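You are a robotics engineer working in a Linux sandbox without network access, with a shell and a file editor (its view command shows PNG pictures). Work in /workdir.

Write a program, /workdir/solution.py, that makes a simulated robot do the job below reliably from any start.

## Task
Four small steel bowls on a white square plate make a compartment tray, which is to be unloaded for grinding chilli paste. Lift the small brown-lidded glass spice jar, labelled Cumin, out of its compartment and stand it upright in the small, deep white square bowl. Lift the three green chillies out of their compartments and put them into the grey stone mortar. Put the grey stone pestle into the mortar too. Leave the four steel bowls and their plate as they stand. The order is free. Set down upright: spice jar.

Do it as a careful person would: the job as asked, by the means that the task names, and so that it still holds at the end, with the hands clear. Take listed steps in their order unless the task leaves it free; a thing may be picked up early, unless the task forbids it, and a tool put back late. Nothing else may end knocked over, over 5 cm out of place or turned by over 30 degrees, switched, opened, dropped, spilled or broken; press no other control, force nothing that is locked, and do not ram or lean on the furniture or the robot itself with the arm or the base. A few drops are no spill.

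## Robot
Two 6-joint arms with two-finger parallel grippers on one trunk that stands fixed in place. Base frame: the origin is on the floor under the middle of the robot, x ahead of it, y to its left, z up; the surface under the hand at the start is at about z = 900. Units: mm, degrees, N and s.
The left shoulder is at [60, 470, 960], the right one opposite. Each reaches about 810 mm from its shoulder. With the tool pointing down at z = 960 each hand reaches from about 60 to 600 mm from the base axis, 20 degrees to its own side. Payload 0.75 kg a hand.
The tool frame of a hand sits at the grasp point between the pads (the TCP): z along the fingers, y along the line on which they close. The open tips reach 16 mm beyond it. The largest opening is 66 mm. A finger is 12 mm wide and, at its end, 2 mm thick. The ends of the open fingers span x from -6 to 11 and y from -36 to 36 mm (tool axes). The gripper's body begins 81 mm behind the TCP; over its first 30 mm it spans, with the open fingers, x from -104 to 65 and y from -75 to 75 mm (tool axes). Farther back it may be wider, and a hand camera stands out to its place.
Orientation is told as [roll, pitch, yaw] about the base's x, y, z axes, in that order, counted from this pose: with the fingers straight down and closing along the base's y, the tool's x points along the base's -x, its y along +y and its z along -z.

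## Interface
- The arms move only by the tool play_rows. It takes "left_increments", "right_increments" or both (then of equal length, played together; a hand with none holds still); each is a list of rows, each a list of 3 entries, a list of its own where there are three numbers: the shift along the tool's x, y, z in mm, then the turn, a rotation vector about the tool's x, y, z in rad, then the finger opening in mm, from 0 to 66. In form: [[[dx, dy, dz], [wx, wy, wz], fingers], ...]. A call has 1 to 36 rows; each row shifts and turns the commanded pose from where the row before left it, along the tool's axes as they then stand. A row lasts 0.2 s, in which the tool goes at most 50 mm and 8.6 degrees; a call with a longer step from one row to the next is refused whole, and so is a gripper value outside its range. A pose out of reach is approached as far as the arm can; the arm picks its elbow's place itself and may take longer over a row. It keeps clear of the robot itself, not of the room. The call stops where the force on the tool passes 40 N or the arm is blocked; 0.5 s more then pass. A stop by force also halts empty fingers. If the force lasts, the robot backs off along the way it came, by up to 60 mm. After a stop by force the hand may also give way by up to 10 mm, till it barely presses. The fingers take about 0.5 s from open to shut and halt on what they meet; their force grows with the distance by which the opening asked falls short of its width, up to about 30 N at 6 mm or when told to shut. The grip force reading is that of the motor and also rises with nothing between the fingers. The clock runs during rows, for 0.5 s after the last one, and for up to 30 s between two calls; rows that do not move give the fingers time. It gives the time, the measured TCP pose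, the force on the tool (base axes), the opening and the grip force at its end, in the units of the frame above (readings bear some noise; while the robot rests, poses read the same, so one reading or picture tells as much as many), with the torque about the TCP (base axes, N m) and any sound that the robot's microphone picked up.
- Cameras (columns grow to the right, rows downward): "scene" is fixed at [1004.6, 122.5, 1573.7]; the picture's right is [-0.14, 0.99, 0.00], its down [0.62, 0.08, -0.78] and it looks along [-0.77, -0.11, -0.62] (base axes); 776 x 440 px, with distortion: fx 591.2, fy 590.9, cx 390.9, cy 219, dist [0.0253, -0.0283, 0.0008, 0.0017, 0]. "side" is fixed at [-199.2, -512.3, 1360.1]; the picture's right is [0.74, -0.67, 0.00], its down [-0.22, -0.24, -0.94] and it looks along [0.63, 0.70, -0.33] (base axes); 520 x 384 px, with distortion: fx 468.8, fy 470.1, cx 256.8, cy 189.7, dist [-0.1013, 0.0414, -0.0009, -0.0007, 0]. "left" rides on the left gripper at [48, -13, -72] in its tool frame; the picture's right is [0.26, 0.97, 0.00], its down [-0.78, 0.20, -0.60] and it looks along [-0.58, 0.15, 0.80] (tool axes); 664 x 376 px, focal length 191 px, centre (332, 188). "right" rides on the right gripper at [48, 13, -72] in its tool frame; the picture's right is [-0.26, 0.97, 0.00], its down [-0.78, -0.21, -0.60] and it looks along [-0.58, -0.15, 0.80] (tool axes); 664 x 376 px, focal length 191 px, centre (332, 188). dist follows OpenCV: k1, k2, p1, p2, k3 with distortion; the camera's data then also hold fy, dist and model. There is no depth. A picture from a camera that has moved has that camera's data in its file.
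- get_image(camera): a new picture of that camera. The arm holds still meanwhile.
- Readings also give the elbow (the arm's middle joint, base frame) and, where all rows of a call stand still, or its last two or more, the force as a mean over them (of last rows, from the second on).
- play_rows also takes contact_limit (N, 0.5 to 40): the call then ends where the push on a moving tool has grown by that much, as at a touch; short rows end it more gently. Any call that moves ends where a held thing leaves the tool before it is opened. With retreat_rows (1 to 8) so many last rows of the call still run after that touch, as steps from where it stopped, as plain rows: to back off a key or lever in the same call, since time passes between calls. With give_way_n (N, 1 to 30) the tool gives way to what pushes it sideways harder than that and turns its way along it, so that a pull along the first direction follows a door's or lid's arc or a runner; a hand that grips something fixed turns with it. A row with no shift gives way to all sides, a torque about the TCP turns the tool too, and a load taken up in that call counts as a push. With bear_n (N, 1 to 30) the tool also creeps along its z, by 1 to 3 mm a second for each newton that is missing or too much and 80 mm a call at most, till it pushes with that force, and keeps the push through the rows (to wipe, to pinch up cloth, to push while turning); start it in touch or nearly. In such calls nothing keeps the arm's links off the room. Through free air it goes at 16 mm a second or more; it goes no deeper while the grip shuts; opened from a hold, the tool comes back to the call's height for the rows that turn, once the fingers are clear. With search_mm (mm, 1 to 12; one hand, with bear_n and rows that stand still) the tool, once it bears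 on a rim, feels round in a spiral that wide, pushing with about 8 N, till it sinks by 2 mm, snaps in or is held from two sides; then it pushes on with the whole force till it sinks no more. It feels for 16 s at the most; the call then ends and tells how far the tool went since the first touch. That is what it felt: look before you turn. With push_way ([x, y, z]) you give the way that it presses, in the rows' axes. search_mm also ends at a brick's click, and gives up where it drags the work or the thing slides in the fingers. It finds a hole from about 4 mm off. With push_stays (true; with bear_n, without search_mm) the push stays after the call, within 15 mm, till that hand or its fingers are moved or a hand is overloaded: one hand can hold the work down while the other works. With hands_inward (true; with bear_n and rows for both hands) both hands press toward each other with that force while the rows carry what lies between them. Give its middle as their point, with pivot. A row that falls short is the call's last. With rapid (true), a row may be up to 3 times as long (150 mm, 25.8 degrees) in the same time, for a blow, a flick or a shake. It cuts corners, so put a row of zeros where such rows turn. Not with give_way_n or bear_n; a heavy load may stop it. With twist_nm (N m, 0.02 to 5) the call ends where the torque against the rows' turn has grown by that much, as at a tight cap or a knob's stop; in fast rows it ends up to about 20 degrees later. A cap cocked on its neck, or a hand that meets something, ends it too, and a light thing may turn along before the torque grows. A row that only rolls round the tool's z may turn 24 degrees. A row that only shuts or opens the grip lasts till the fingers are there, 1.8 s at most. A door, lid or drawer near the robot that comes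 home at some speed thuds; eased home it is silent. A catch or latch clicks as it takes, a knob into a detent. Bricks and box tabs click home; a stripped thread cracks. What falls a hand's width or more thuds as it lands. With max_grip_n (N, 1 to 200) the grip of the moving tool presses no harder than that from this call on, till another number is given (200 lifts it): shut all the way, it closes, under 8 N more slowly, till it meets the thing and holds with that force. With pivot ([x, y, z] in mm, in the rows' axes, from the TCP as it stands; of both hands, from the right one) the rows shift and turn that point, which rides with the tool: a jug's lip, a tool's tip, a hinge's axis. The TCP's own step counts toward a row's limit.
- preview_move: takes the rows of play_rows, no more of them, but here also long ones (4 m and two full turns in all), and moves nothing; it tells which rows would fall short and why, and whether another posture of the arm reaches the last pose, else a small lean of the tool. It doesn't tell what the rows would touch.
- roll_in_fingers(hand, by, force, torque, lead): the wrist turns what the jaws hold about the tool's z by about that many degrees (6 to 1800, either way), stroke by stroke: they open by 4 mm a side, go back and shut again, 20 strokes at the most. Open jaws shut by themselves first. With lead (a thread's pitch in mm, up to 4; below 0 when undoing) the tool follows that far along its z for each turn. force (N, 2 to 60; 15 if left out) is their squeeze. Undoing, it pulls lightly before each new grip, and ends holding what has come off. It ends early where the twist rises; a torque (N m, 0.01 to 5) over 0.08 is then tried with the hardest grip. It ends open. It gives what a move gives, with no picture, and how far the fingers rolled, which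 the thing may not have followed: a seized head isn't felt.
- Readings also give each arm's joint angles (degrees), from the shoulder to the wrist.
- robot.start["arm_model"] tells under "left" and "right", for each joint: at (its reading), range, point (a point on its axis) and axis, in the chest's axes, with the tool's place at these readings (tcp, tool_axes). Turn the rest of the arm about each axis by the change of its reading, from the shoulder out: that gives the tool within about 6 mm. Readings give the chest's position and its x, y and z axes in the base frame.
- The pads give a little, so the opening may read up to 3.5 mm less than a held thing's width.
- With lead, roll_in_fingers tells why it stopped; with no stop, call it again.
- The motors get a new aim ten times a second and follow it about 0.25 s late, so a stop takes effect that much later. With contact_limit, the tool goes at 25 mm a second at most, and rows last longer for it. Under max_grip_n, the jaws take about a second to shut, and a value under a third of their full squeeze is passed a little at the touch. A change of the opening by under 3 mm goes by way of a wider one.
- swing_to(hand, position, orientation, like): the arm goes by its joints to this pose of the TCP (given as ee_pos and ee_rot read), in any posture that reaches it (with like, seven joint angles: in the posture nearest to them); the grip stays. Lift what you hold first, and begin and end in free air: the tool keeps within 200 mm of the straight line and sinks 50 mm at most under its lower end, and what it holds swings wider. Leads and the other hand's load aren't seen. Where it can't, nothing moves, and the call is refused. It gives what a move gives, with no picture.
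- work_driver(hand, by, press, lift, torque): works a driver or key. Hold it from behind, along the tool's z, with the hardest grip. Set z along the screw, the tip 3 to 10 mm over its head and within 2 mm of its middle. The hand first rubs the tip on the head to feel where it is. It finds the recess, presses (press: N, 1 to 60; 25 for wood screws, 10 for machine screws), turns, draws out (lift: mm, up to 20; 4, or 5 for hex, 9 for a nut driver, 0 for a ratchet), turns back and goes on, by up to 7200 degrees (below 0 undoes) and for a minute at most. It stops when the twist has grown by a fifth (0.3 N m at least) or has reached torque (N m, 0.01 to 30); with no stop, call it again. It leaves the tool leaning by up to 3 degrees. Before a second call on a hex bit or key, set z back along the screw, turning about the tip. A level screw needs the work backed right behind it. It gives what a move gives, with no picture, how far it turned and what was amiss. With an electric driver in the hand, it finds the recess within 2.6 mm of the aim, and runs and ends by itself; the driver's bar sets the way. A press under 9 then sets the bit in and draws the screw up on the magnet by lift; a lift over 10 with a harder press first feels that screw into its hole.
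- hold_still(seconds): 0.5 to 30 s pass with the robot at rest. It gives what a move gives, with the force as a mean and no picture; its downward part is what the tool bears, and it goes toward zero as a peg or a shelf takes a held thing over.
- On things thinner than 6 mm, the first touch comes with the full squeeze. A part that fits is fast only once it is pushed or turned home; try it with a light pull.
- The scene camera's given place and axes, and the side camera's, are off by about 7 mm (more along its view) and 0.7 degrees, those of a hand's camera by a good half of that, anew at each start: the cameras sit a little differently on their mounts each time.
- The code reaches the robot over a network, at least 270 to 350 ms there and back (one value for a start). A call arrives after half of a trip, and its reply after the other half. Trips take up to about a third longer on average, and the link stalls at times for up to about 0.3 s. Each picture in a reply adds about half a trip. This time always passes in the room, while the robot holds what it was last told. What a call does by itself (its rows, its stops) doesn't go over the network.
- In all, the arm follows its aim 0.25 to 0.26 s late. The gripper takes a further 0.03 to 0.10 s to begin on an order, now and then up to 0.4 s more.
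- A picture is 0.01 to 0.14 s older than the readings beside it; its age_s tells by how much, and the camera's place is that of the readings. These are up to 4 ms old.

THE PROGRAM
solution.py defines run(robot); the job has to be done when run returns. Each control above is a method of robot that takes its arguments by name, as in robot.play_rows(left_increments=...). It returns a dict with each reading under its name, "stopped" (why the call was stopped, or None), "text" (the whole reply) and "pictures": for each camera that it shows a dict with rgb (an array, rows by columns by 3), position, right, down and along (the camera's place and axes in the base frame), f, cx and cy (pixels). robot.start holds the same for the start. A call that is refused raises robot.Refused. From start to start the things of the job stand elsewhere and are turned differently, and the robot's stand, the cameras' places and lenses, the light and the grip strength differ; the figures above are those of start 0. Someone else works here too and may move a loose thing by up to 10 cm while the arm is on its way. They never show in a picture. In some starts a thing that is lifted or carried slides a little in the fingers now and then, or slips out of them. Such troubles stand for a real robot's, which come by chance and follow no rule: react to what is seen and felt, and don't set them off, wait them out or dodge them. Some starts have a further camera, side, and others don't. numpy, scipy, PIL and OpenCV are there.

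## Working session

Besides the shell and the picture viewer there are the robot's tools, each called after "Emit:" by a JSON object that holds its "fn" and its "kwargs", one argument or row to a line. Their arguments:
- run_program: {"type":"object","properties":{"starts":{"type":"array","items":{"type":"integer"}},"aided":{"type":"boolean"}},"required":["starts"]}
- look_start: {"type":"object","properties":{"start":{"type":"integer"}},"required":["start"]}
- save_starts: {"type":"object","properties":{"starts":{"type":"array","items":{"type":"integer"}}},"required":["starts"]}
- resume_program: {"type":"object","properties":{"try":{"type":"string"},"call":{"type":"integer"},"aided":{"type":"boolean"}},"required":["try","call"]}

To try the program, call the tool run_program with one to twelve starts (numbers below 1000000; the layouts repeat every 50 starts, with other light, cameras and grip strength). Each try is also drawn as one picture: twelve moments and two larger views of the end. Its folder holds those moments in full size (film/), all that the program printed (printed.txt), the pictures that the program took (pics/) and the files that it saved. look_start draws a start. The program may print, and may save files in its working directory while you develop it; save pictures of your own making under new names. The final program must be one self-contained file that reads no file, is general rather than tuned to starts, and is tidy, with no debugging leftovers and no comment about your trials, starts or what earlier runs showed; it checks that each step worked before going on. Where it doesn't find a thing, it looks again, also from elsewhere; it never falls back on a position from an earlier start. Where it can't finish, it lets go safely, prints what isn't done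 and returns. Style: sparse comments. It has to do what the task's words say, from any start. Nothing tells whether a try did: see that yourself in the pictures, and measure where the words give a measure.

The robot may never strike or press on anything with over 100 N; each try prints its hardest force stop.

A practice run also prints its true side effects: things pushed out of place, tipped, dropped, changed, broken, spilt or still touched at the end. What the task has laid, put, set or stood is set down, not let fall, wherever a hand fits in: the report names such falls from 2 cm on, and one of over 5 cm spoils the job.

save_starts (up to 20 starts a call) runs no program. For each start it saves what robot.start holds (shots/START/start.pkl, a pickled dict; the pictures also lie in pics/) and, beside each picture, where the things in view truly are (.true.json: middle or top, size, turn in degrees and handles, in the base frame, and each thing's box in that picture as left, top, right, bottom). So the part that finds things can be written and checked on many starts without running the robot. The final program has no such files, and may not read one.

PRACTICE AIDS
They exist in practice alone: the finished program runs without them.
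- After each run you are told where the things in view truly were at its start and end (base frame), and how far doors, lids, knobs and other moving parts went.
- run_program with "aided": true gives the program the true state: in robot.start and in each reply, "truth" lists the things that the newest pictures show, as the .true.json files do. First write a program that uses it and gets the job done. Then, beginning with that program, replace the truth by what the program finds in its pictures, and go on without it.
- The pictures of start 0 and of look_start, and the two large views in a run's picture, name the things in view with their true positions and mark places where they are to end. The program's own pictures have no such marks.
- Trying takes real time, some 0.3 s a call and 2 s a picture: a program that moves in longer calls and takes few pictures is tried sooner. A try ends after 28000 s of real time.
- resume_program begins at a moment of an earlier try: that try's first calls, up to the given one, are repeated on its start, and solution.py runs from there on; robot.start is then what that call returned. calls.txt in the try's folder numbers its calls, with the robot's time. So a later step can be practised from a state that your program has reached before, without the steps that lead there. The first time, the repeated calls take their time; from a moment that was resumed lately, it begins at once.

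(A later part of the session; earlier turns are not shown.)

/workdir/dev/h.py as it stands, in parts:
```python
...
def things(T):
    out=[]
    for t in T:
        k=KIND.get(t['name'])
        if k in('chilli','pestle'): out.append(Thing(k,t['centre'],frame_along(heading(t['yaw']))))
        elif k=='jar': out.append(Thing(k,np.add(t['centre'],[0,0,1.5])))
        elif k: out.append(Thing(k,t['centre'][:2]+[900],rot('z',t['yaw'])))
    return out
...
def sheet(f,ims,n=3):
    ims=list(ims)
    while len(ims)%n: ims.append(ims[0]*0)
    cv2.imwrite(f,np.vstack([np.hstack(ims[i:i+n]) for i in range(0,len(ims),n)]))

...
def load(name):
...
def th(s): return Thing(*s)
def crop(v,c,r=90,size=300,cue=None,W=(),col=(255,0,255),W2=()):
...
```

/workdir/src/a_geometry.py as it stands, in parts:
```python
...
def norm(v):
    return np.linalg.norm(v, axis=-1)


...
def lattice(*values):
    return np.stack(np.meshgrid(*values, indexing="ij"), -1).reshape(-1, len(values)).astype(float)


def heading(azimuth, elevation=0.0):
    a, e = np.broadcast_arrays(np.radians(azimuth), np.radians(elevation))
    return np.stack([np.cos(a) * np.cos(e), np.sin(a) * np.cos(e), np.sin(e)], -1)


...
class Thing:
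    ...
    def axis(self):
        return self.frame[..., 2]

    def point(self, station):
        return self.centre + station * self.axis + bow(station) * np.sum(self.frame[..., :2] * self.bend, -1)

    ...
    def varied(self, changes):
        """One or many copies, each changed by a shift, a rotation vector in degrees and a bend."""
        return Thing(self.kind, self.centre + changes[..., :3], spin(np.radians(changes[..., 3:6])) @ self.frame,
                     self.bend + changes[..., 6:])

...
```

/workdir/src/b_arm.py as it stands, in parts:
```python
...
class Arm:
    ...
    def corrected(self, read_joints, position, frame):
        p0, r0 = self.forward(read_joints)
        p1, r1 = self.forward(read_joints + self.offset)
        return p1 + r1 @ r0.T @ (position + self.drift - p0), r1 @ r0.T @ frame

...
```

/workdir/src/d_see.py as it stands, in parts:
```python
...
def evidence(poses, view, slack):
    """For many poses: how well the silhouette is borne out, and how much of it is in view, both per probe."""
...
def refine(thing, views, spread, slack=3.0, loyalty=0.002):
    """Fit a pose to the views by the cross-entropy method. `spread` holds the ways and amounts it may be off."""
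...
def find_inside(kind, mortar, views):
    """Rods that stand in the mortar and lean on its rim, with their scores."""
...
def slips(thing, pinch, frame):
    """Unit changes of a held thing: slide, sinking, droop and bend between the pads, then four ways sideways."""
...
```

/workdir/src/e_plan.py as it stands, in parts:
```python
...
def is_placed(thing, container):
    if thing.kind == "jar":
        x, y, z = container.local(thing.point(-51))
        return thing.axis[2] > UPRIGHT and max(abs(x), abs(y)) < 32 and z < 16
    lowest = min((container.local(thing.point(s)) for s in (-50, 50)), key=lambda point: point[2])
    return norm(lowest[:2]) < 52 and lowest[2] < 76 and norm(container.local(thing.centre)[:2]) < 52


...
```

Emit:
{"fn": "run_program", "kwargs": {
  "starts": [221,366,360,359,373,317],
  "aided": true
}}

```text
start 221: the program ran to its end; ended at 503 s after 204 calls; force stops 0; side effects: none; picture: runs/038_start221/film.png
truly, at the start (base frame, mm): spice jar middle [503.0, -123.0, 957.0], turned -90.0 degrees; square bowl middle [431.0, 48.0, 929.0], turned 124.0 degrees; chilli middle [503.0, -217.0, 949.0], turned -90.0 degrees; mortar middle [609.0, 53.0, 945.0], turned 79.0 degrees; chilli middle [597.0, -123.0, 949.0], turned -90.0 degrees; chilli middle [597.0, -217.0, 949.0], turned -90.0 degrees; pestle middle [510.0, 249.0, 919.0], turned -28.0 degrees; socket switch middle [632.0, -730.0, 1109.0], turned to 8.0 degrees (shut -8.0, open 8.0); door middle [-125.0, -780.0, 999.0], turned to 0.0 degrees (shut 0.0, open 100.0)
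truly, at the end (base frame, mm): spice jar middle [433.0, 53.0, 953.0], turned -74.0 degrees; square bowl middle [431.0, 48.0, 929.0], turned 124.0 degrees; chilli middle [582.0, 29.0, 979.0], turned 45.0 degrees; mortar middle [609.0, 53.0, 945.0], turned 79.0 degrees; chilli middle [612.0, 69.0, 964.0], turned -160.0 degrees; chilli middle [613.0, 13.0, 984.0], turned -75.0 degrees; pestle middle [702.0, 73.0, 963.0], turned -15.0 degrees; socket switch middle [632.0, -730.0, 1109.0], turned to 8.0 degrees (shut -8.0, open 8.0); small steel bowl middle [503.0, -217.0, 921.0], turned -90.0 degrees; peeled garlic clove middle [660.0, -479.0, 908.0]; garlic bowl middle [670.0, -480.0, 912.0], turned -90.0 degrees; peeled garlic clove middle [680.0, -481.0, 908.0]; small steel bowl middle [597.0, -217.0, 921.0], turned -90.0 degrees; mixer plug middle [710.0, -723.0, 1110.0], turned 180.0 degrees; square plate middle [550.0, -170.0, 908.0], turned -90.0 degrees
truly, parts that move: socket switch turns from -8 (shut) to 8 (open) degrees: 8 at the start, 8 to 8 on the way, 8 at the end; door turns from 0 (shut) to 100 (open) degrees: 0 at the start, 0 to 0 on the way, 0 at the end; top left counter unit drawer slides from 0 (shut) to 475 (open) mm: 0 at the start, 0 to 0 on the way, 0 at the end

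start 366: the program ran to its end; ended at 503 s after 211 calls; force stops 0; side effects: chilli was let fall 3 cm into its place; picture: runs/038_start366/film.png
truly, at the start (base frame, mm): spice jar middle [453.0, -73.0, 957.0], turned -90.0 degrees; square bowl middle [376.0, 117.0, 929.0], turned 82.0 degrees; chilli middle [453.0, -167.0, 949.0], turned -90.0 degrees; mortar middle [553.0, 117.0, 945.0], turned 111.0 degrees; chilli middle [547.0, -73.0, 949.0], turned -90.0 degrees; chilli middle [547.0, -167.0, 949.0], turned -90.0 degrees; pestle middle [463.0, 314.0, 919.0], turned -141.0 degrees; lid middle [453.0, -73.0, 1001.0], turned -90.0 degrees; socket switch middle [582.0, -680.0, 1109.0], turned to 8.0 degrees (shut -8.0, open 8.0); small steel bowl middle [453.0, -73.0, 921.0], turned -90.0 degrees; peeled garlic clove middle [610.0, -428.0, 908.0]; garlic bowl middle [620.0, -430.0, 912.0], turned -90.0 degrees; mixer plug middle [660.0, -673.0, 1110.0], turned -180.0 degrees; peeled garlic clove middle [630.0, -431.0, 908.0]; small steel bowl middle [453.0, -167.0, 921.0], turned -90.0 degrees; small steel bowl middle [547.0, -73.0, 921.0], turned -90.0 degrees
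truly, at the end (base frame, mm): spice jar middle [376.0, 113.0, 953.0], turned -84.0 degrees; square bowl middle [376.0, 117.0, 929.0], turned 82.0 degrees; chilli middle [525.0, 88.0, 983.0], turned 64.0 degrees; mortar middle [553.0, 117.0, 945.0], turned 111.0 degrees; chilli middle [567.0, 109.0, 964.0], turned -154.0 degrees; chilli middle [574.0, 86.0, 981.0], turned -59.0 degrees; pestle middle [538.0, 155.0, 995.0], turned -62.0 degrees; socket switch middle [582.0, -680.0, 1109.0], turned to 8.0 degrees (shut -8.0, open 8.0); mixer plug middle [660.0, -673.0, 1110.0], turned -180.0 degrees; peeled garlic clove middle [610.0, -428.0, 908.0]; garlic bowl middle [620.0, -430.0, 912.0], turned -90.0 degrees; peeled garlic clove middle [630.0, -431.0, 908.0]; lid middle [376.0, 113.0, 997.0], turned -84.0 degrees; small steel bowl middle [453.0, -167.0, 921.0], turned -90.0 degrees; chilli paste bowl middle [635.0, 297.0, 918.0], turned -90.0 degrees; measuring jug middle [700.0, 635.0, 972.0], turned -110.0 degrees
truly, parts that move: socket switch turns from -8 (shut) to 8 (open) degrees: 8 at the start, 8 to 8 on the way, 8 at the end; top right counter unit drawer slides from 0 (shut) to 475 (open) mm: 0 at the start, 0 to 0 on the way, 0 at the end; top left counter unit drawer slides from 0 (shut) to 475 (open) mm: 0 at the start, 0 to 0 on the way, 0 at the end

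start 360: the program ran to its end; ended at 775 s after 329 calls; force stops 0; side effects: chilli was let fall 3 cm into its place; picture: runs/038_start360/film.png
truly, at the start (base frame, mm): spice jar middle [453.0, -73.0, 957.0], turned -90.0 degrees; square bowl middle [370.0, 92.0, 929.0], turned 21.0 degrees; chilli middle [453.0, -167.0, 949.0], turned -90.0 degrees; mortar middle [538.0, 105.0, 945.0], turned 90.0 degrees; chilli middle [547.0, -73.0, 949.0], turned -90.0 degrees; chilli middle [547.0, -167.0, 949.0], turned -90.0 degrees; pestle middle [441.0, 277.0, 919.0], turned -159.0 degrees; lid middle [453.0, -73.0, 1001.0], turned -90.0 degrees; small steel bowl middle [453.0, -167.0, 921.0], turned -90.0 degrees; small steel bowl middle [453.0, -73.0, 921.0], turned -90.0 degrees; square plate middle [500.0, -120.0, 908.0], turned -90.0 degrees; small steel bowl middle [547.0, -167.0, 921.0], turned -90.0 degrees; small steel bowl middle [547.0, -73.0, 921.0], turned -90.0 degrees
truly, at the end (base frame, mm): spice jar middle [369.0, 93.0, 953.0], turned -83.0 degrees; square bowl middle [370.0, 92.0, 929.0], turned 21.0 degrees; chilli middle [523.0, 68.0, 982.0], turned 64.0 degrees; mortar middle [538.0, 104.0, 945.0], turned 91.0 degrees; chilli middle [566.0, 90.0, 971.0], turned -153.0 degrees; chilli middle [549.0, 103.0, 959.0], turned -160.0 degrees; pestle middle [502.0, 123.0, 996.0], turned -7.0 degrees; socket switch middle [582.0, -680.0, 1109.0], turned to 8.0 degrees (shut -8.0, open 8.0); mixer plug middle [660.0, -673.0, 1110.0], turned -180.0 degrees; peeled garlic clove middle [610.0, -428.0, 908.0]; garlic bowl middle [620.0, -430.0, 912.0], turned -90.0 degrees; peeled garlic clove middle [630.0, -431.0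, 908.0]; small steel bowl middle [453.0, -167.0, 921.0], turned -90.0 degrees; lid middle [369.0, 93.0, 997.0], turned -83.0 degrees; chilli paste bowl middle [635.0, 297.0, 918.0], turned -90.0 degrees; small steel bowl middle [547.0, -167.0, 921.0], turned -91.0 degrees
truly, parts that move: socket switch turns from -8 (shut) to 8 (open) degrees: 8 at the start, 8 to 8 on the way, 8 at the end; top right counter unit drawer slides from 0 (shut) to 475 (open) mm: 0 at the start, 0 to 0 on the way, 0 at the end; top left counter unit drawer slides from 0 (shut) to 475 (open) mm: 0 at the start, 0 to 0 on the way, 0 at the end; left counter cupboard door turns from 0 (shut) to 108 (open) degrees: 0 at the start, 0 to 0 on the way, 0 at the end
the left arm stopped in row 6 (left hand): the held thing left the tool; the commanded pose is now the measured one
the left arm stopped in row 10 (left hand): the held thing left the tool; the commanded pose is now the measured one

start 359: the program ran to its end; ended at 483 s after 203 calls; force stops 0; side effects: none; picture: runs/038_start359/film.png
truly, at the start (base frame, mm): spice jar middle [453.0, -123.0, 957.0], turned -90.0 degrees; square bowl middle [373.0, 87.0, 929.0], turned 172.0 degrees; chilli middle [453.0, -217.0, 949.0], turned -90.0 degrees; mortar middle [564.0, 64.0, 945.0], turned -110.0 degrees; chilli middle [547.0, -123.0, 949.0], turned -90.0 degrees; chilli middle [547.0, -217.0, 949.0], turned -90.0 degrees; pestle middle [417.0, 245.0, 919.0], turned 90.0 degrees; lid middle [453.0, -123.0, 1001.0], turned -90.0 degrees; small steel bowl middle [453.0, -217.0, 921.0], turned -90.0 degrees; small steel bowl middle [453.0, -123.0, 921.0], turned -90.0 degrees; square plate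 middle [500.0, -170.0, 908.0], turned -90.0 degrees; small steel bowl middle [547.0, -217.0, 921.0], turned -90.0 degrees; small steel bowl middle [547.0, -123.0, 921.0], turned -90.0 degrees
truly, at the end (base frame, mm): spice jar middle [378.0, 90.0, 953.0], turned -71.0 degrees; square bowl middle [373.0, 87.0, 929.0], turned 172.0 degrees; chilli middle [545.0, 40.0, 979.0], turned 33.0 degrees; mortar middle [561.0, 73.0, 945.0], turned -119.0 degrees; chilli middle [571.0, 106.0, 973.0], turned -175.0 degrees; chilli middle [586.0, 94.0, 974.0], turned -154.0 degrees; pestle middle [576.0, 59.0, 984.0], turned 153.0 degrees; socket switch middle [582.0, -730.0, 1109.0], turned to 8.0 degrees (shut -8.0, open 8.0); peeled garlic clove middle [610.0, -479.0, 908.0]; garlic bowl middle [620.0, -480.0, 912.0], turned -90.0 degrees; small steel bowl middle [453.0, -217.0, 921.0], turned -90.0 degrees; peeled garlic clove middle [630.0, -481.0, 908.0]; mixer plug middle [660.0, -723.0, 1110.0], turned 180.0 degrees; small steel bowl middle [547.0, -217.0, 921.0], turned -90.0 degrees; measuring jug middle [700.0, 585.0, 972.0], turned -110.0 degrees; lid middle [378.0, 90.0, 997.0], turned -71.0 degrees
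truly, parts that move: socket switch turns from -8 (shut) to 8 (open) degrees: 8 at the start, 8 to 8 on the way, 8 at the end; top right counter unit drawer slides from 0 (shut) to 475 (open) mm: 0 at the start, 0 to 0 on the way, 0 at the end; left counter cupboard door turns from 0 (shut) to 108 (open) degrees: 0 at the start, 0 to 0 on the way, 0 at the end

start 373: the program ran to its end; ended at 478 s after 203 calls; force stops 0; side effects: none; picture: runs/038_start373/film.png
truly, at the start (base frame, mm): spice jar middle [453.0, -173.0, 957.0], turned -90.0 degrees; square bowl middle [372.0, 22.0, 929.0], turned 111.0 degrees; chilli middle [453.0, -267.0, 949.0], turned -90.0 degrees; mortar middle [574.0, -2.0, 945.0], turned 4.0 degrees; chilli middle [547.0, -173.0, 949.0], turned -90.0 degrees; chilli middle [547.0, -267.0, 949.0], turned -90.0 degrees; pestle middle [464.0, 289.0, 919.0], turned 111.0 degrees; lid middle [453.0, -173.0, 1001.0], turned -90.0 degrees; small steel bowl middle [453.0, -173.0, 921.0], turned -90.0 degrees; small steel bowl middle [453.0, -267.0, 921.0], turned -90.0 degrees; square plate middle [500.0, -220.0, 908.0], turned -90.0 degrees; small steel bowl middle [547.0, -173.0, 921.0], turned -90.0 degrees; small steel bowl middle [547.0, -267.0, 921.0], turned -90.0 degrees
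truly, at the end (base frame, mm): spice jar middle [374.0, 28.0, 953.0], turned -70.0 degrees; square bowl middle [372.0, 22.0, 929.0], turned 111.0 degrees; chilli middle [552.0, 27.0, 973.0], turned -118.0 degrees; mortar middle [574.0, -2.0, 945.0], turned 5.0 degrees; chilli middle [567.0, 13.0, 964.0], turned -129.0 degrees; chilli middle [565.0, 35.0, 978.0], turned -143.0 degrees; pestle middle [577.0, 16.0, 992.0], turned -57.0 degrees; small steel bowl middle [453.0, -267.0, 921.0], turned -90.0 degrees; peeled garlic clove middle [610.0, -529.0, 908.0]; small steel bowl middle [547.0, -267.0, 921.0], turned -90.0 degrees; garlic bowl middle [620.0, -530.0, 912.0], turned -90.0 degrees; peeled garlic clove middle [630.0, -531.0, 908.0]; socket switch middle [582.0, -780.0, 1109.0], turned to 8.0 degrees (shut -8.0, open 8.0); square plate middle [500.0, -220.0, 908.0], turned -90.0 degrees; small steel bowl middle [453.0, -173.0, 921.0], turned -90.0 degrees; measuring jug middle [700.0, 535.0, 972.0], turned -110.0 degrees
truly, parts that move: top left counter unit drawer slides from 0 (shut) to 475 (open) mm: 0 at the start, 0 to 0 on the way, 0 at the end; socket switch turns from -8 (shut) to 8 (open) degrees: 8 at the start, 8 to 8 on the way, 8 at the end

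start 317: the program ran to its end; ended at 517 s after 220 calls; force stops 0; side effects: none; picture: runs/038_start317/film.png
truly, at the start (base frame, mm): spice jar middle [403.0, -73.0, 957.0], turned -90.0 degrees; square bowl middle [319.0, 139.0, 929.0], turned 84.0 degrees; chilli middle [403.0, -167.0, 949.0], turned -90.0 degrees; mortar middle [506.0, 130.0, 945.0], turned 122.0 degrees; chilli middle [497.0, -73.0, 949.0], turned -90.0 degrees; chilli middle [497.0, -167.0, 949.0], turned -90.0 degrees; pestle middle [407.0, 334.0, 919.0], turned -173.0 degrees; lid middle [403.0, -73.0, 1001.0], turned -90.0 degrees; socket switch middle [532.0, -680.0, 1109.0], turned to 8.0 degrees (shut -8.0, open 8.0); peeled garlic clove middle [560.0, -428.0, 908.0]; small steel bowl middle [403.0, -73.0, 921.0], turned -90.0 degrees; garlic bowl middle [570.0, -430.0, 912.0], turned -90.0 degrees; mixer plug middle [610.0, -673.0, 1110.0], turned -180.0 degrees; peeled garlic clove middle [580.0, -431.0, 908.0]; small steel bowl middle [403.0, -167.0, 921.0], turned -90.0 degrees; small steel bowl middle [497.0, -73.0, 921.0], turned -90.0 degrees
truly, at the end (base frame, mm): spice jar middle [319.0, 135.0, 953.0], turned -84.0 degrees; square bowl middle [319.0, 139.0, 929.0], turned 84.0 degrees; chilli middle [472.0, 117.0, 978.0], turned 55.0 degrees; mortar middle [505.0, 130.0, 945.0], turned 122.0 degrees; chilli middle [494.0, 160.0, 972.0], turned -141.0 degrees; chilli middle [531.0, 148.0, 968.0], turned -82.0 degrees; pestle middle [539.0, 109.0, 1001.0], turned 151.0 degrees; socket switch middle [532.0, -680.0, 1109.0], turned to 8.0 degrees (shut -8.0, open 8.0); mixer plug middle [610.0, -673.0, 1110.0], turned -180.0 degrees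; peeled garlic clove middle [560.0, -428.0, 908.0]; garlic bowl middle [570.0, -430.0, 912.0], turned -90.0 degrees; peeled garlic clove middle [580.0, -431.0, 908.0]; lid middle [319.0, 135.0, 997.0], turned -84.0 degrees; chilli paste bowl middle [585.0, 297.0, 918.0], turned -90.0 degrees; measuring jug middle [650.0, 635.0, 972.0], turned -110.0 degrees; small steel bowl middle [403.0, -167.0, 921.0], turned -90.0 degrees
truly, parts that move: socket switch turns from -8 (shut) to 8 (open) degrees: 8 at the start, 8 to 8 on the way, 8 at the end; top right counter unit drawer slides from 0 (shut) to 475 (open) mm: 0 at the start, 0 to 0 on the way, 0 at the end; top left counter unit drawer slides from 0 (shut) to 475 (open) mm: 0 at the start, 0 to 0 on the way, 0 at the end
```

```bash
cd /workdir; n=$(ls runs | tail -1 | cut -c1-3); dev/S $n; dev/R $n
```

```text
== 038_start221 5 picks, down: 4.9 8.3 6.7 2.2 8.4 
s[2 5 953]903 c[-27 -24 979]918 c[3 16 964]912 c[4 -40 984]922 p[93 20 963]889 
== 038_start317 5 picks, down: 3.6 1.2 -0.1 1.2 21.6 26.4 29.1 
s[0 -4 953]903 c[-33 -13 978]917 c[-11 30 972]914 c[26 18 968]913 p[34 -21 1001]933 
== 038_start359 5 picks, down: 1.7 2.5 2.2 5. 10.8 
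 425 MOVED mortar [-3. 9. 0.] yaw -110.0 -119.0 v65
s[5 3 953]903 c[-16 -33 979]917 c[10 33 973]918 c[25 21 974]920 p[15 -14 984]916 
== 038_start360 7 picks, down: 7.6 4.3 6.6 3.7 39.3 45.2 34.7 43.8 44.9 53.7 41. 13.9 
 394 REPLY stopped in row 6 (left hand): the held thing left the tool; the commanded pose is now the measured 
 394 SETBACK the left arm stopped in row 6 (left hand): the held thing left the tool; the commanded pose is no
 498 REPLY stopped in row 10 (left hand): the held thing left the tool; the commanded pose is now the measured
 498 SETBACK the left arm stopped in row 10 (left hand): the held thing left the tool; the commanded pose is n
s[-1 1 953]903 c[-15 -36 982]920 c[28 -14 971]916 c[11 -1 959]911 p[-36 19 996]917 
== 038_start366 5 picks, down: 4.7 8.3 5. 1.6 1.7 
s[0 -4 953]903 c[-28 -29 983]921 c[14 -8 964]911 c[21 -31 981]919 p[-15 38 995]918 
== 038_start373 5 picks, down: 5. 4.4 8. 7.2 7.1 
s[2 6 953]903 c[-22 29 973]918 c[-7 15 964]912 c[-9 37 978]919 p[3 18 992]916 
038_start221: L 8[0 0 2] z922;Rc[-4 -8 -1];L 6[0 3 -4] z926;Rc[15 -12 -25];L 2[5 -2 -16] z929;Rc[2 -9 -12];L 8[-35 12 -15] z962;Rp[41 11 -50];
038_start317: L 1[-1 -6 -9] z924;Rc[16 19 -14];L 0[-2 -0 -6] z926;Rc[19 1 -23];L 1[2 1 -8] z922;Rc[9 -10 -11];L 21[1 1 -7] z938;L 26[0 2 -6] z945;L 29[-2 2 -2] z941;Rp[10 -7 -19];
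038_start359: L 2[-1 -2 -9] z924;Rc[20 16 -14];L 2[-6 -0 -9] z919;Rc[5 4 -6];L 4[0 1 -8] z924;Rc[-10 -17 -9];L 10[5 -4 -5] z932;Rp[-3 7 -11];
038_start360: L 4[0 -1 -4] z925;Rc[11 -3 -28];L 6[-6 3 -11] z939;Rc[15 2 -32];L 3[-0 -2 -12] z926;Rc[-8 -19 -7];Rp[0 0 -1];Rp[0 0 0];L 39[10 -3 -4] z953;L 45[9 -4 -3] z960;L 34[10 -7 -6] z949;L 43[8 -7 -4] z957;L 44[8 -10 -5] z958;L 53[10 -4 6] z960;L 41[12 -10 2] z949;L 13[10 -10 6] z919;Rp[-7 1 -2];
038_start366: L 8[-2 -1 3] z922;Rc[2 -4 -1];L 5[-14 3 -25] z941;Rc[22 -5 -21];L 1[6 5 -14] z927;Rc[-1 -9 -5];L 1[-3 -1 -8] z920;Rp[-16 12 -5];
038_start373: L 4[-1 -4 -10] z923;Rc[17 9 -10];L 7[1 6 -6] z929;Rc[11 16 -23];L 7[3 -5 -4] z919;Rc[8 9 -11];L 7[-3 2 1] z919;Rp[-2 0 -4];
```

```bash
cd /workdir/dev && export OMP_NUM_THREADS=1 OPENBLAS_NUM_THREADS=1 && ./L 038_start221 375 520 "rim\|find bowl" | cut -c1-150; ./L 038_start360 560 720 "rim\|find\|move" | cut -c1-150; python3 - <<'E'
from h import *
ims=[]
for n,a,b in(('038_start221',395,440),('038_start360',585,700)):
    A,E,V,L=load(n); m=[t for v in V for t in v.truth if t['name']=='mortar'][0]['centre']; c=np.add(m,[0,0,60])
    W=[v for v in V if a<v.clock<b]; print([(v.id,v.h,v.clock) for v in W])
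    st=[e for e in L['events'] if e['name']=='stock']
    ims+=[crop(V[i],c,110,220) for i in st[-2]['views'][3::4]]+[crop(v,c,130,220) for v in W[-6:]]+[crop(V[i],c,130,220) for i in st[-1]['views'][3::4]]
sheet('g1.png',ims,6)
E
```

```text
 389 inspect v59 0.63 pestle(516,247,915) az-27 el2 err[6,-2,-4] y-28 t0 z900-939 0.79/1.0 0.74/0.9
 389 plan left 0 -32 [-26. 23. 85. -0. 65. 2.] 0.5s
 393 pick v60 0.70 pestle(513,249,918) az-27 el1 err[3,0,-1] y-28 t0 z900-939 0.77/1.0 0.72/0.9 0.79/1.0
 396 move pick miss [ 2.2 -0.7 1. ] g 52.1
 396 pick v61 0.71 pestle(512,249,921) az-27 el0 err[2,0,2] y-28 t0 z900-939 0.71/0.9 0.79/1.0 0.74/1.0
 398 move pick miss [-0.4 1. -0.4] g 52.1
 400 grip 0.0 -> 26.6 [484.9 263.3 924.4]
 403 move lift miss [ 0.1 0.2 -7.8] g 26.6
 403 check_load v62 0.33 pestle(503,253,961) az-27 el-39 err[-2,1,4] y-27 t40 z894-1021 0.47/0.6
 403 place [-34. 35. 60. -1. 33. 161.] [ 616.7 85.9 1024.5] pestle(623,75,994) az-97 el-73
 413 check_load v64 0.18 pestle(614,82,1102) az-64 el-62 err[-15,7,-3] y-43 t130 z1033-1176 0.29/0.6
 413 find mortar v63/1 0.24 mortar(611,50,900) err[2,-3,0]
 413 place [-34. 35. 60. -1. 33. 161.] [ 616.7 85.9 1024.5] pestle(623,75,994) az-97 el-73
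 421 move lower miss [ 2.1 -0.8 8.4] g 26.5
 421 lowered short 8 err [-35. 12. -15.] z [962.0, 1064.0] call 171
 425 grip 40.5 -> 40.6 [ 619.7 85.8 1028.2]
 430 RELEASED pestle err [-35. 12. -15.] z [962.0, 1064.0] moved [ 41. 11. -50.] z [889.0, 1038.0]
 485 find mortar v76/12 0.34 mortar(611,52,900) err[2,-1,0]
 485 find jar v76/12 | 0.47 jar(434,52,953) az0 el90 err[1,-1,0] y-74 t0 z903-1003 | 0.36 jar(340,-25,882) az85 el-8 err[-93,-78,-71] y-74 t0 z903-100
 485 find chilli v76/12 | 0.35 chilli(625,79,978) az-20 el-25 err[13,10,14] y-160 t47 z912-1016 | 0.31 chilli(584,32,978) az153 el46 err[2,3,-1] y45 t
 485 find pestle v76/12 | 0.21 | 0.19 
 485 STOCK doubt 5 loose [] placed ['jar', 'chilli', 'chilli', 'chilli', 'pestle']
 501 FINAL spice jar [ 2. 5. 953.] t 0 [903.0, 1003.0]
 501 FINAL chilli [-27. -24. 979.] t 113 [918.0, 1040.0]
 501 FINAL chilli [ 3. 16. 964.] t 47 [912.0, 1016.0]
 501 FINAL chilli [ 4. -40. 984.] t 87 [922.0, 1046.0]
 501 FINAL pestle [ 93. 20. 963.] t 121 [889.0, 1038.0]
 501 END cpu 69 rss 475
 584 inspect v93 0.65 pestle(425,276,917) az-160 el4 err[-1,3,-2] y-161 t18 z895-944 0.81/1.0 0.78/1.0
 584 plan left -5 -32 [-22. 24. 84. -5. 79. -40.] 0.6s
 588 pick v94 0.73 pestle(426,275,915) az-159 el3 err[0,2,-4] y-161 t18 z895-944 0.83/1.0 0.70/1.0 0.88/0.7
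 591 pick v95 0.75 pestle(426,275,914) az-159 el2 err[0,2,-5] y-161 t18 z895-944 0.69/1.0 0.88/0.8 0.84/0.7
 595 grip 0.0 -> 24.6 [458.5 286.8 916.4]
 598 check_load v96 0.55 pestle(422,275,954) az-160 el-41 err[-5,0,-9] y-161 t51 z890-1035 0.77/0.6
 598 place [-34. 14. 89. -2. 24. -11.] [ 537.9 141.3 1039.9] pestle(538,132,994) az-70 el-74
 605 check_load v98 0.31 pestle(544,130,1097) az-56 el-67 err[4,-2,-3] y-44 t114 z1021-1179 0.41/0.7
 605 place [-34. 16. 85. -1. 33. -14.] [ 534.5 142.9 1033.7] pestle(536,134,993) az-64 el-71
 612 lowered short 39 err [10. -3. -4.] z [953.0, 1112.0] call 260
 616 check_load v100 0.35 pestle(531,134,1101) az-87 el-71 err[5,-1,-3] y-65 t101 z1024-1184 0.46/0.6
 616 place [-32. 23. 72. -2. 45. -22.] [ 560.7 144.2 1030.6] pestle(553,134,992) az-104 el-68
 625 lowered short 45 err [ 9. -4. -3.] z [960.0, 1114.0] call 265
 627 check_load v102 0.36 pestle(535,144,1090) az-107 el-65 err[3,-2,-6] y-81 t93 z1018-1174 0.51/0.6
 627 place [-33. 32. 56. -1. 55. -16.] [ 581.1 119.2 1033.3] pestle(566,114,993) az-144 el-69
 636 lowered short 34 err [10. -7. -6.] z [949.0, 1109.0] call 270
 638 check_load v104 0.34 pestle(545,127,1093) az-152 el-66 err[3,-1,-2] y-132 t80 z1015-1175 0.49/0.5
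 638 place [-35. 31. 60. -1. 46. 1.] [ 579.1 95. 1032.6] pestle(566,103,994) az161 el-73
 646 lowered short 43 err [ 8. -7. -4.] z [957.0, 1114.0] call 275
 648 check_load v106 0.02 pestle(550,117,1095) az152 el-73 err[4,-1,1] y148 t81 z1016-1172 0.06/0.4
 648 place [-37. 32. 59. 0. 46. 9.] [ 569.7 78. 1032.5] pestle(560,91,994) az133 el-73
 655 lowered short 44 err [ 8. -10. -5.] z [958.0, 1118.0] call 280
 658 check_load v108 0.33 pestle(545,105,1101) az115 el-71 err[6,-4,5] y101 t82 z1016-1175 0.48/0.4
 658 place [-35. 19. 95. 2. -4. -7.] [ 557.3 111.4 1030.3] pestle(553,114,996) az-111 el-84
 669 lowered short 53 err [10. -4. 6.] z [960.0, 1115.0] call 285
 673 check_load v110 0.31 pestle(552,116,1098) az-152 el-84 err[8,-2,0] y-159 t85 z1020-1175 0.43/0.4
 673 place [-40. 23. 83. 6. 13. 8.] [ 548.3 64.1 1029.1] pestle(546,81,993) az88 el-71
 682 lowered short 41 err [ 12. -10. 2.] z [949.0, 1107.0] call 290
 685 check_load v112 0.17 pestle(538,85,1101) az108 el-60 err[4,-4,3] y95 t81 z1019-1178 0.27/0.4
 685 place [-39. 15. 109. -3. -27. 11.] [ 513.9 109.4 1033.4] pestle(520,115,995) az6 el-77
 697 lowered short 13 err [ 10. -10. 6.] z [919.0, 1077.0] call 296
 701 grip 35.0 -> 34.9 [ 511.8 105.9 1042.9]
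[(61, 'left', 396.2), (62, 'left', 403.4), (63, 'right', 413.6), (64, 'left', 413.6)]
[(94, 'left', 588.5), (95, 'left', 591.8), (96, 'left', 598.5), (97, 'right', 605.5), (98, 'left', 605.5), (99, 'right', 616.2), (100, 'left', 616.2), (101, 'right', 627.7), (102, 'left', 627.7), (103, 'right', 638.8), (104, 'left', 638.8), (105, 'right', 648.8), (106, 'left', 648.8), (107, 'right', 658.2), (108, 'left', 658.2), (109, 'right', 673.2), (110, 'left', 673.2), (111, 'right', 685.5), (112, 'left', 685.5)]
```

View /workdir/dev/g1.png

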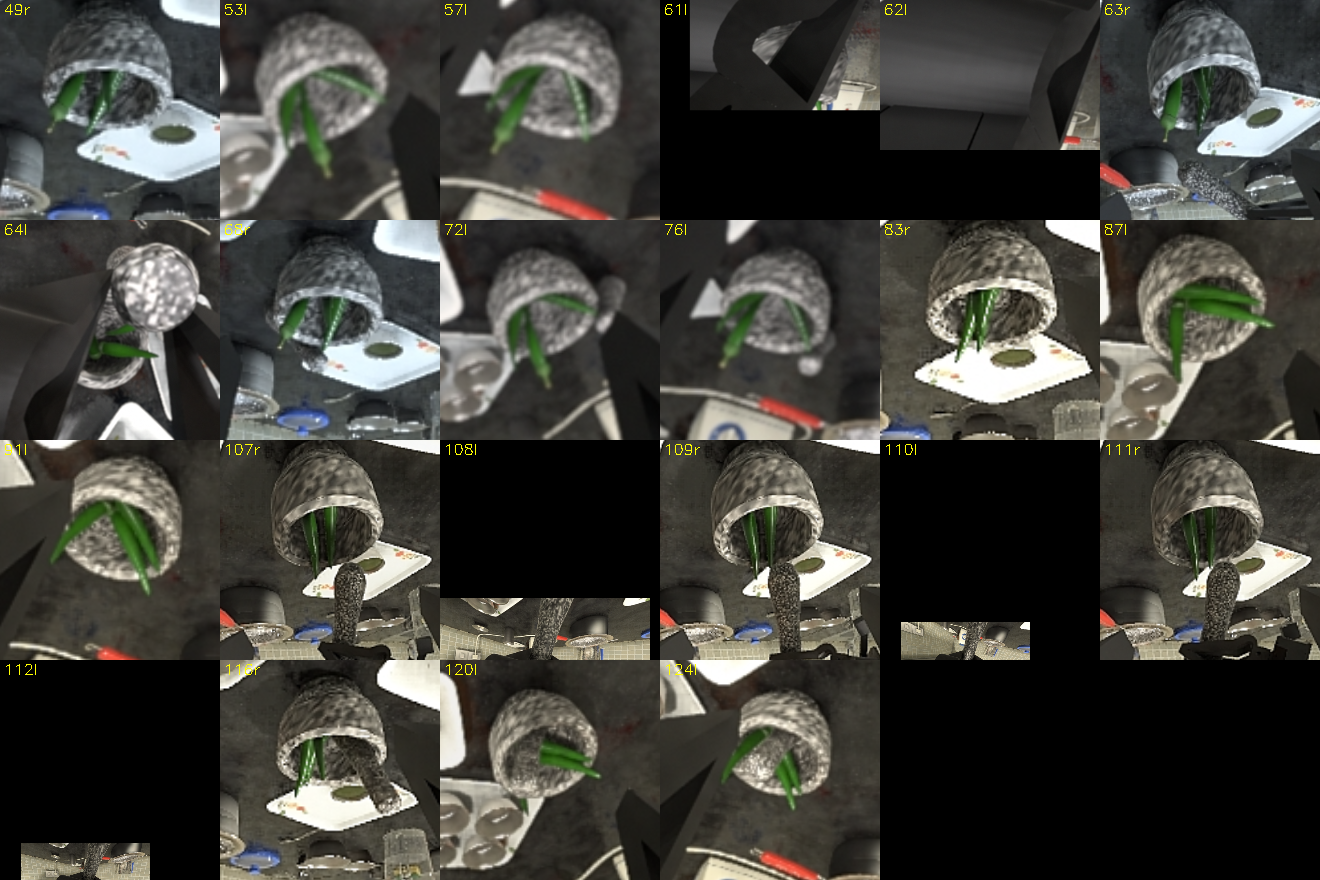

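```bash
cd /workdir/dev && export OMP_NUM_THREADS=1 OPENBLAS_NUM_THREADS=1 && cat > m1.py <<'E'
from h import *
np.set_printoptions(precision=0)
def true_axis(u):
    h=u['foot_top_z'][1]-u['foot_top_z'][0]
    es=np.arange(0,76,.5); e=es[np.abs(151*np.sin(np.radians(es))+42*np.cos(np.radians(es))-h).argmin()]
    return heading(u['yaw'],-e)
def cases(names):
  for n in names:
    A,E,V,L=load(n)
    for e in L['events']:
        if e['name']=='check_load' and e['thing'][0]=='pestle':
            v=V[e['views'][-1]]; s=V[v.id-1]
            if s.h==v.h or abs(s.clock-v.clock)>1: continue
            U=[u for u in v.truth+s.truth if u['name']=='pestle']
            if U: yield n,th(e['thing']),th(e['out']),v,s,U[0]
if __name__=='__main__':
  R=[]
  for n,t,o,v,s,u in cases(sys.argv[2:]):
    p,f=v.eye.arm.corrected(v.read_joints,*v.read_pose); pinch=p+f@PINCH['pestle']; W=slips(t,pinch,f)
    D=np.arange(-60,61,3); ch=lattice((-8,0,8),D); P=t.varied(ch@W[[0,2]])
    ax=true_axis(u); d1=D[(P.axis[:len(D)]@ax).argmax()]; d2=D[norm(P.centre[len(D):2*len(D)]-u['centre']).argmin()]; d0=D[(P.axis[:len(D)]@o.axis).argmax()]
    ev=[np.array(evidence(P,w,k)).reshape(2,3,-1) for w,k in((v,3.),(s,5.))]
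    R.append((n,v.id,d0,d1,d2,ev,(f.T@t.axis)))
  pickle.dump(R,open(sys.argv[1],'wb'))
E
ls ../runs | grep -E '^(025|028|031|032|035|037|038)' | while read d; do [ -f ../runs/$d/log.pkl ] && echo $d; done > all.txt; (python3 m1.py a.pkl $(sed -n 'p;n' all.txt) & python3 m1.py b.pkl $(sed -n 'n;p' all.txt); wait); python3 - <<'E'
import pickle,numpy as np
R=pickle.load(open('a.pkl','rb'))+pickle.load(open('b.pkl','rb')); D=np.arange(-60,61,3); o=[]
for n,i,d0,d1,d2,ev,ax in sorted(R,key=lambda r:r[:2]):
    b=lambda s:'%d/%.2f'%(D[s.max(0).argmax()],s.max())
    o.append('%s v%d x%.1f true %d,%d old %d own %s side %s both %s'%(n[9:],i,ax[0],d1,d2,d0,b(ev[0][0]),b(ev[1][0]),b(ev[0][0]+ev[1][0])))
print('\n'.join(o))
E
```

```text
151 v64 x1.0 true -6,-9 old 6 own -3/0.24 side 0/0.24 both -3/0.45
151 v66 x1.0 true -9,-27 old 0 own 3/0.28 side -3/0.20 both -3/0.40
160 v81 x1.0 true -15,-21 old -9 own -12/0.27 side -9/0.41 both -9/0.68
160 v83 x1.0 true 3,-18 old 6 own 3/0.28 side 9/0.41 both 3/0.68
164 v64 x0.9 true -3,-21 old -6 own -3/0.28 side -9/0.14 both -3/0.38
164 v66 x0.9 true 3,-15 old 12 own 3/0.22 side -6/0.12 both -6/0.31
165 v64 x1.0 true -9,24 old 0 own 6/0.22 side -6/0.23 both -3/0.38
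165 v66 x1.0 true 0,15 old 3 own 3/0.23 side 3/0.16 both 3/0.32
165 v68 x1.0 true -3,9 old 0 own -3/0.19 side 3/0.29 both 3/0.45
166 v66 x1.0 true -3,-12 old 3 own -9/0.26 side -3/0.29 both -3/0.52
167 v66 x1.0 true -3,-6 old -3 own 6/0.19 side -6/0.25 both -3/0.38
167 v68 x1.0 true -3,-9 old 0 own 6/0.26 side 3/0.34 both 3/0.56
250 v82 x1.0 true -24,-12 old -6 own -6/0.36 side 3/0.24 both 3/0.58
256 v64 x0.6 true -12,-15 old -6 own -12/0.40 side -12/0.22 both -9/0.54
256 v66 x0.5 true 0,-9 old 0 own -3/0.38 side -3/0.17 both -3/0.56
256 v68 x0.5 true -9,-9 old 0 own 0/0.37 side -3/0.23 both -3/0.60
258 v64 x0.5 true 9,0 old 0 own -3/0.37 side 0/0.24 both -3/0.58
259 v64 x1.0 true -39,-15 old -9 own -15/0.23 side -15/0.21 both -15/0.44
260 v66 x0.6 true 0,0 old -3 own 3/0.33 side 3/0.22 both 3/0.55
266 v64 x0.9 true -9,-12 old 0 own -9/0.37 side -3/0.31 both -3/0.58
252 v116 x1.0 true -3,-3 old 0 own -39/0.19 side -3/0.24 both -3/0.36
252 v118 x1.0 true -3,-3 old 3 own 9/0.22 side 3/0.23 both 3/0.42
252 v120 x1.0 true 0,-3 old 9 own -6/0.17 side 0/0.19 both 0/0.30
252 v122 x1.0 true -15,-24 old -3 own -3/0.20 side -12/0.17 both -3/0.27
253 v97 x1.0 true 0,-6 old -3 own 9/0.16 side -6/0.24 both -3/0.33
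253 v99 x1.0 true 0,-3 old 6 own 9/0.12 side 0/0.36 both -3/0.43
253 v101 x1.0 true 6,0 old 12 own 3/0.17 side 3/0.29 both 3/0.46
253 v103 x1.0 true -6,-9 old -3 own 0/0.18 side -6/0.23 both 0/0.31
255 v113 x1.0 true 3,-3 old 0 own 21/0.15 side 0/0.40 both 0/0.51
261 v102 x1.0 true -15,-9 old 3 own -3/0.27 side -3/0.29 both -3/0.47
261 v104 x1.0 true -6,-9 old -3 own -6/0.27 side -6/0.23 both -3/0.49
261 v106 x1.0 true 15,-6 old 3 own 6/0.28 side 0/0.24 both 0/0.50
261 v108 x1.0 true -9,-9 old 15 own 9/0.12 side -9/0.46 both -6/0.54
268 v122 x1.0 true -12,-18 old -15 own -9/0.09 side -18/0.35 both -18/0.43
121 v66 x-1.0 true 3,6 old 0 own -21/0.26 side 6/0.23 both 3/0.45
21 v70 x-1.0 true 0,3 old -3 own 0/0.24 side 0/0.28 both 0/0.47
71 v66 x-1.0 true 0,6 old -15 own -21/0.22 side 9/0.27 both 3/0.37
171 v66 x-0.8 true 6,12 old 12 own 60/0.31 side 18/0.24 both 15/0.50
300 v79 x1.0 true 0,-3 old 0 own 6/0.21 side 42/0.11 both 3/0.24
309 v80 x0.7 true -15,-15 old -12 own -18/0.33 side -21/0.17 both -18/0.49
310 v66 x0.2 true 9,18 old 0 own 3/0.36 side 9/0.20 both 3/0.47
316 v64 x1.0 true 18,-15 old 0 own 3/0.25 side -6/0.20 both 3/0.41
323 v79 x0.7 true 6,15 old 6 own 12/0.14 side 12/0.17 both 9/0.26
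323 v81 x0.7 true 3,15 old 15 own -48/0.12 side 3/0.17 both 3/0.25
323 v83 x0.7 true 9,21 old 18 own 39/0.13 side 3/0.20 both 6/0.16
221 v64 x-0.7 true 24,33 old 6 own 45/0.15 side 36/0.25 both 42/0.32
317 v64 x0.7 true -9,-3 old -3 own -6/0.30 side -9/0.16 both -9/0.40
317 v66 x0.6 true 0,6 old 6 own -60/0.28 side 3/0.30 both 6/0.49
317 v68 x0.7 true -18,-3 old 0 own -15/0.25 side -60/0.17 both -9/0.38
317 v70 x0.7 true -18,0 old 3 own -3/0.25 side 0/0.17 both -3/0.32
359 v64 x1.0 true 3,-3 old 12 own -48/0.21 side -6/0.26 both -6/0.36
360 v98 x0.6 true -6,-3 old -9 own -15/0.36 side -12/0.24 both -15/0.56
360 v100 x0.5 true 3,15 old 6 own -3/0.38 side 6/0.19 both 0/0.39
360 v102 x0.6 true 0,15 old 9 own 3/0.32 side 9/0.25 both 9/0.51
360 v104 x0.7 true 3,18 old 12 own 9/0.30 side 15/0.34 both 12/0.58
360 v106 x0.9 true 15,15 old 9 own 6/0.19 side 9/0.29 both 9/0.40
360 v108 x0.9 true 6,21 old 9 own 54/0.16 side 15/0.27 both 18/0.34
360 v110 x0.9 true 15,18 old 3 own 24/0.16 side 12/0.18 both 12/0.27
360 v112 x1.0 true 0,21 old 15 own -60/0.14 side 12/0.21 both 12/0.28
366 v66 x0.9 true 6,-9 old 9 own 3/0.22 side 6/0.36 both 6/0.52
366 v68 x0.9 true 0,-12 old 0 own 6/0.21 side -3/0.26 both -3/0.42
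373 v64 x0.8 true 6,3 old 0 own -27/0.17 side -3/0.41 both -6/0.51
```

```bash
cd /workdir/dev && export OMP_NUM_THREADS=1 OPENBLAS_NUM_THREADS=1 && cat > m2.py <<'E'
from h import *
for n in sys.argv[1:]:
    A,E,V,L=load(n); out=n[:3]+' '+n[9:]
    for e in [e for e in L['events'] if e['name']=='stock'][-2:]:
        SV=[V[i] for i in e['views']]; T={(t['name'],t['yaw']//8):t for v in SV for t in v.truth}.values()
        m=refine(things([t for t in T if t['name']=='mortar'])[0],SV,4*STANDING)[0]; mc=[t for t in T if t['name']=='mortar'][0]['centre']; off=(m.centre-mc)*[1,1,0]
        P=[t for t in T if t['name']=='pestle'][0]; t,s=find_inside('pestle',m,SV)[0]; ins=norm(np.subtract(P['centre'],mc)[:2])<55
        out+=' | %s %.2f e%d %s'%('IN ' if ins else 'out',s,norm(t.centre-off-P['centre']),'P' if is_placed(t,m) else '-')
        if not ins: out+=' ch '+' '.join('%.2f/%d'%(s,min(norm(t.point(-3.5)-off-u['centre']) for u in T if u['name']=='chilli')) for t,s in find_inside('chilli',m,SV)[:4])
        for v in SV: v.__dict__.pop('cues',0)
    print(out,flush=True)
E
(python3 m2.py $(grep -v ^02 all.txt | sed -n 'p;n') >o1.txt 2>&1 & python3 m2.py $(grep -v ^02 all.txt | sed -n 'n;p') >o2.txt 2>&1; wait); sort o1.txt o2.txt
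```

```text
                                                 ~^^^^^^^
                                                 ~^^^^^^^
    SV=[V[i] for i in e['views']]; T={(t['name'],t['yaw']//8):t for v in SV for t in v.truth}.values()
    SV=[V[i] for i in e['views']]; T={(t['name'],t['yaw']//8):t for v in SV for t in v.truth}.values()
  File "/workdir/dev/m2.py", line 5, in <module>
  File "/workdir/dev/m2.py", line 5, in <module>
KeyError: 'yaw'
KeyError: 'yaw'
Traceback (most recent call last):
Traceback (most recent call last):
```

```bash
cd /workdir/dev && export OMP_NUM_THREADS=1 OPENBLAS_NUM_THREADS=1 && sed -i "s/t\['yaw'\]\/\/8/t.get('yaw',0)\/\/8/" m2.py && (python3 m2.py $(grep -v ^02 all.txt | sed -n 'p;n') >o1.txt 2>&1 & python3 m2.py $(grep -v ^02 all.txt | sed -n 'n;p') >o2.txt 2>&1; wait); sort o1.txt o2.txt
```

```text
031 250 | out 0.16 e302 P ch 0.61/8 0.43/12 0.33/32 | IN  0.13 e4 P
031 256 | out 0.10 e278 P ch 0.65/13 0.54/8 0.35/23 | IN  0.08 e35 P
031 258 | out 0.15 e242 - ch 0.41/9 0.29/25 0.25/22 | IN  0.26 e3 P
031 259 | out 0.19 e277 - ch 0.43/24 0.43/20 | IN  0.26 e9 P
031 260 | out 0.13 e172 P ch 0.44/12 0.40/11 | IN  0.42 e1 P
031 266 | out 0.20 e253 P ch 0.53/7 0.37/24 0.27/34 | IN  0.20 e7 P
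032 252 | out 0.19 e383 P ch 0.47/7 0.44/7 0.31/3 | IN  0.26 e13 P
032 253 | out 0.20 e318 - ch 0.44/14 0.43/9 0.35/29 | IN  0.34 e6 P
032 255 | out 0.12 e273 P ch 0.53/8 0.38/16 0.37/10 | IN  0.30 e4 P
032 261 | out 0.13 e239 P ch 0.46/13 0.37/21 | IN  0.38 e3 P
032 268 | out 0.13 e488 - ch 0.44/19 0.40/9 0.32/70 | IN  0.11 e5 P
035 121 | out 0.15 e249 P ch 0.61/0 0.35/24 0.23/20 | IN  0.38 e1 P
035 21 | out 0.16 e220 P ch 0.45/4 0.38/20 0.31/10 0.26/39 | IN  0.33 e4 P
035 71 | out 0.18 e208 P ch 0.64/4 0.44/34 0.41/19 0.27/20 | IN  0.45 e5 P
037 171 | out 0.19 e223 P ch 0.51/5 0.32/36 0.26/27 | IN  0.54 e2 P
037 300 | out 0.14 e188 P ch 0.67/6 0.62/15 0.62/6 | IN  0.51 e3 P
037 309 | out 0.14 e268 P ch 0.52/9 0.34/9 | IN  0.27 e14 P
037 310 | out 0.17 e229 P ch 0.62/9 0.43/23 0.42/47 | IN  0.27 e6 P
037 316 | out 0.21 e228 P ch 0.58/10 0.45/13 | IN  0.19 e20 P
037 323 | out 0.20 e260 P ch 0.79/6 0.52/6 | IN  0.19 e3 P
038 221 | out 0.14 e244 P ch 0.55/6 0.51/3 0.35/35 0.30/23 | out 0.18 e65 P ch 0.51/3 0.35/23 0.27/45
038 317 | out 0.18 e251 P ch 0.62/15 0.47/9 0.36/16 0.34/22 | IN  0.34 e2 P
038 359 | out 0.17 e283 P ch 0.50/9 0.49/8 0.41/16 0.35/13 | IN  0.35 e6 P
038 360 | out 0.19 e254 - ch 0.53/5 0.44/31 0.43/10 0.27/22 | IN  0.21 e7 P
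038 366 | out 0.13 e260 P ch 0.61/7 0.51/8 0.50/30 | IN  0.30 e6 P
038 373 | out 0.17 e335 P ch 0.51/17 0.30/35 | IN  0.10 e3 P
```

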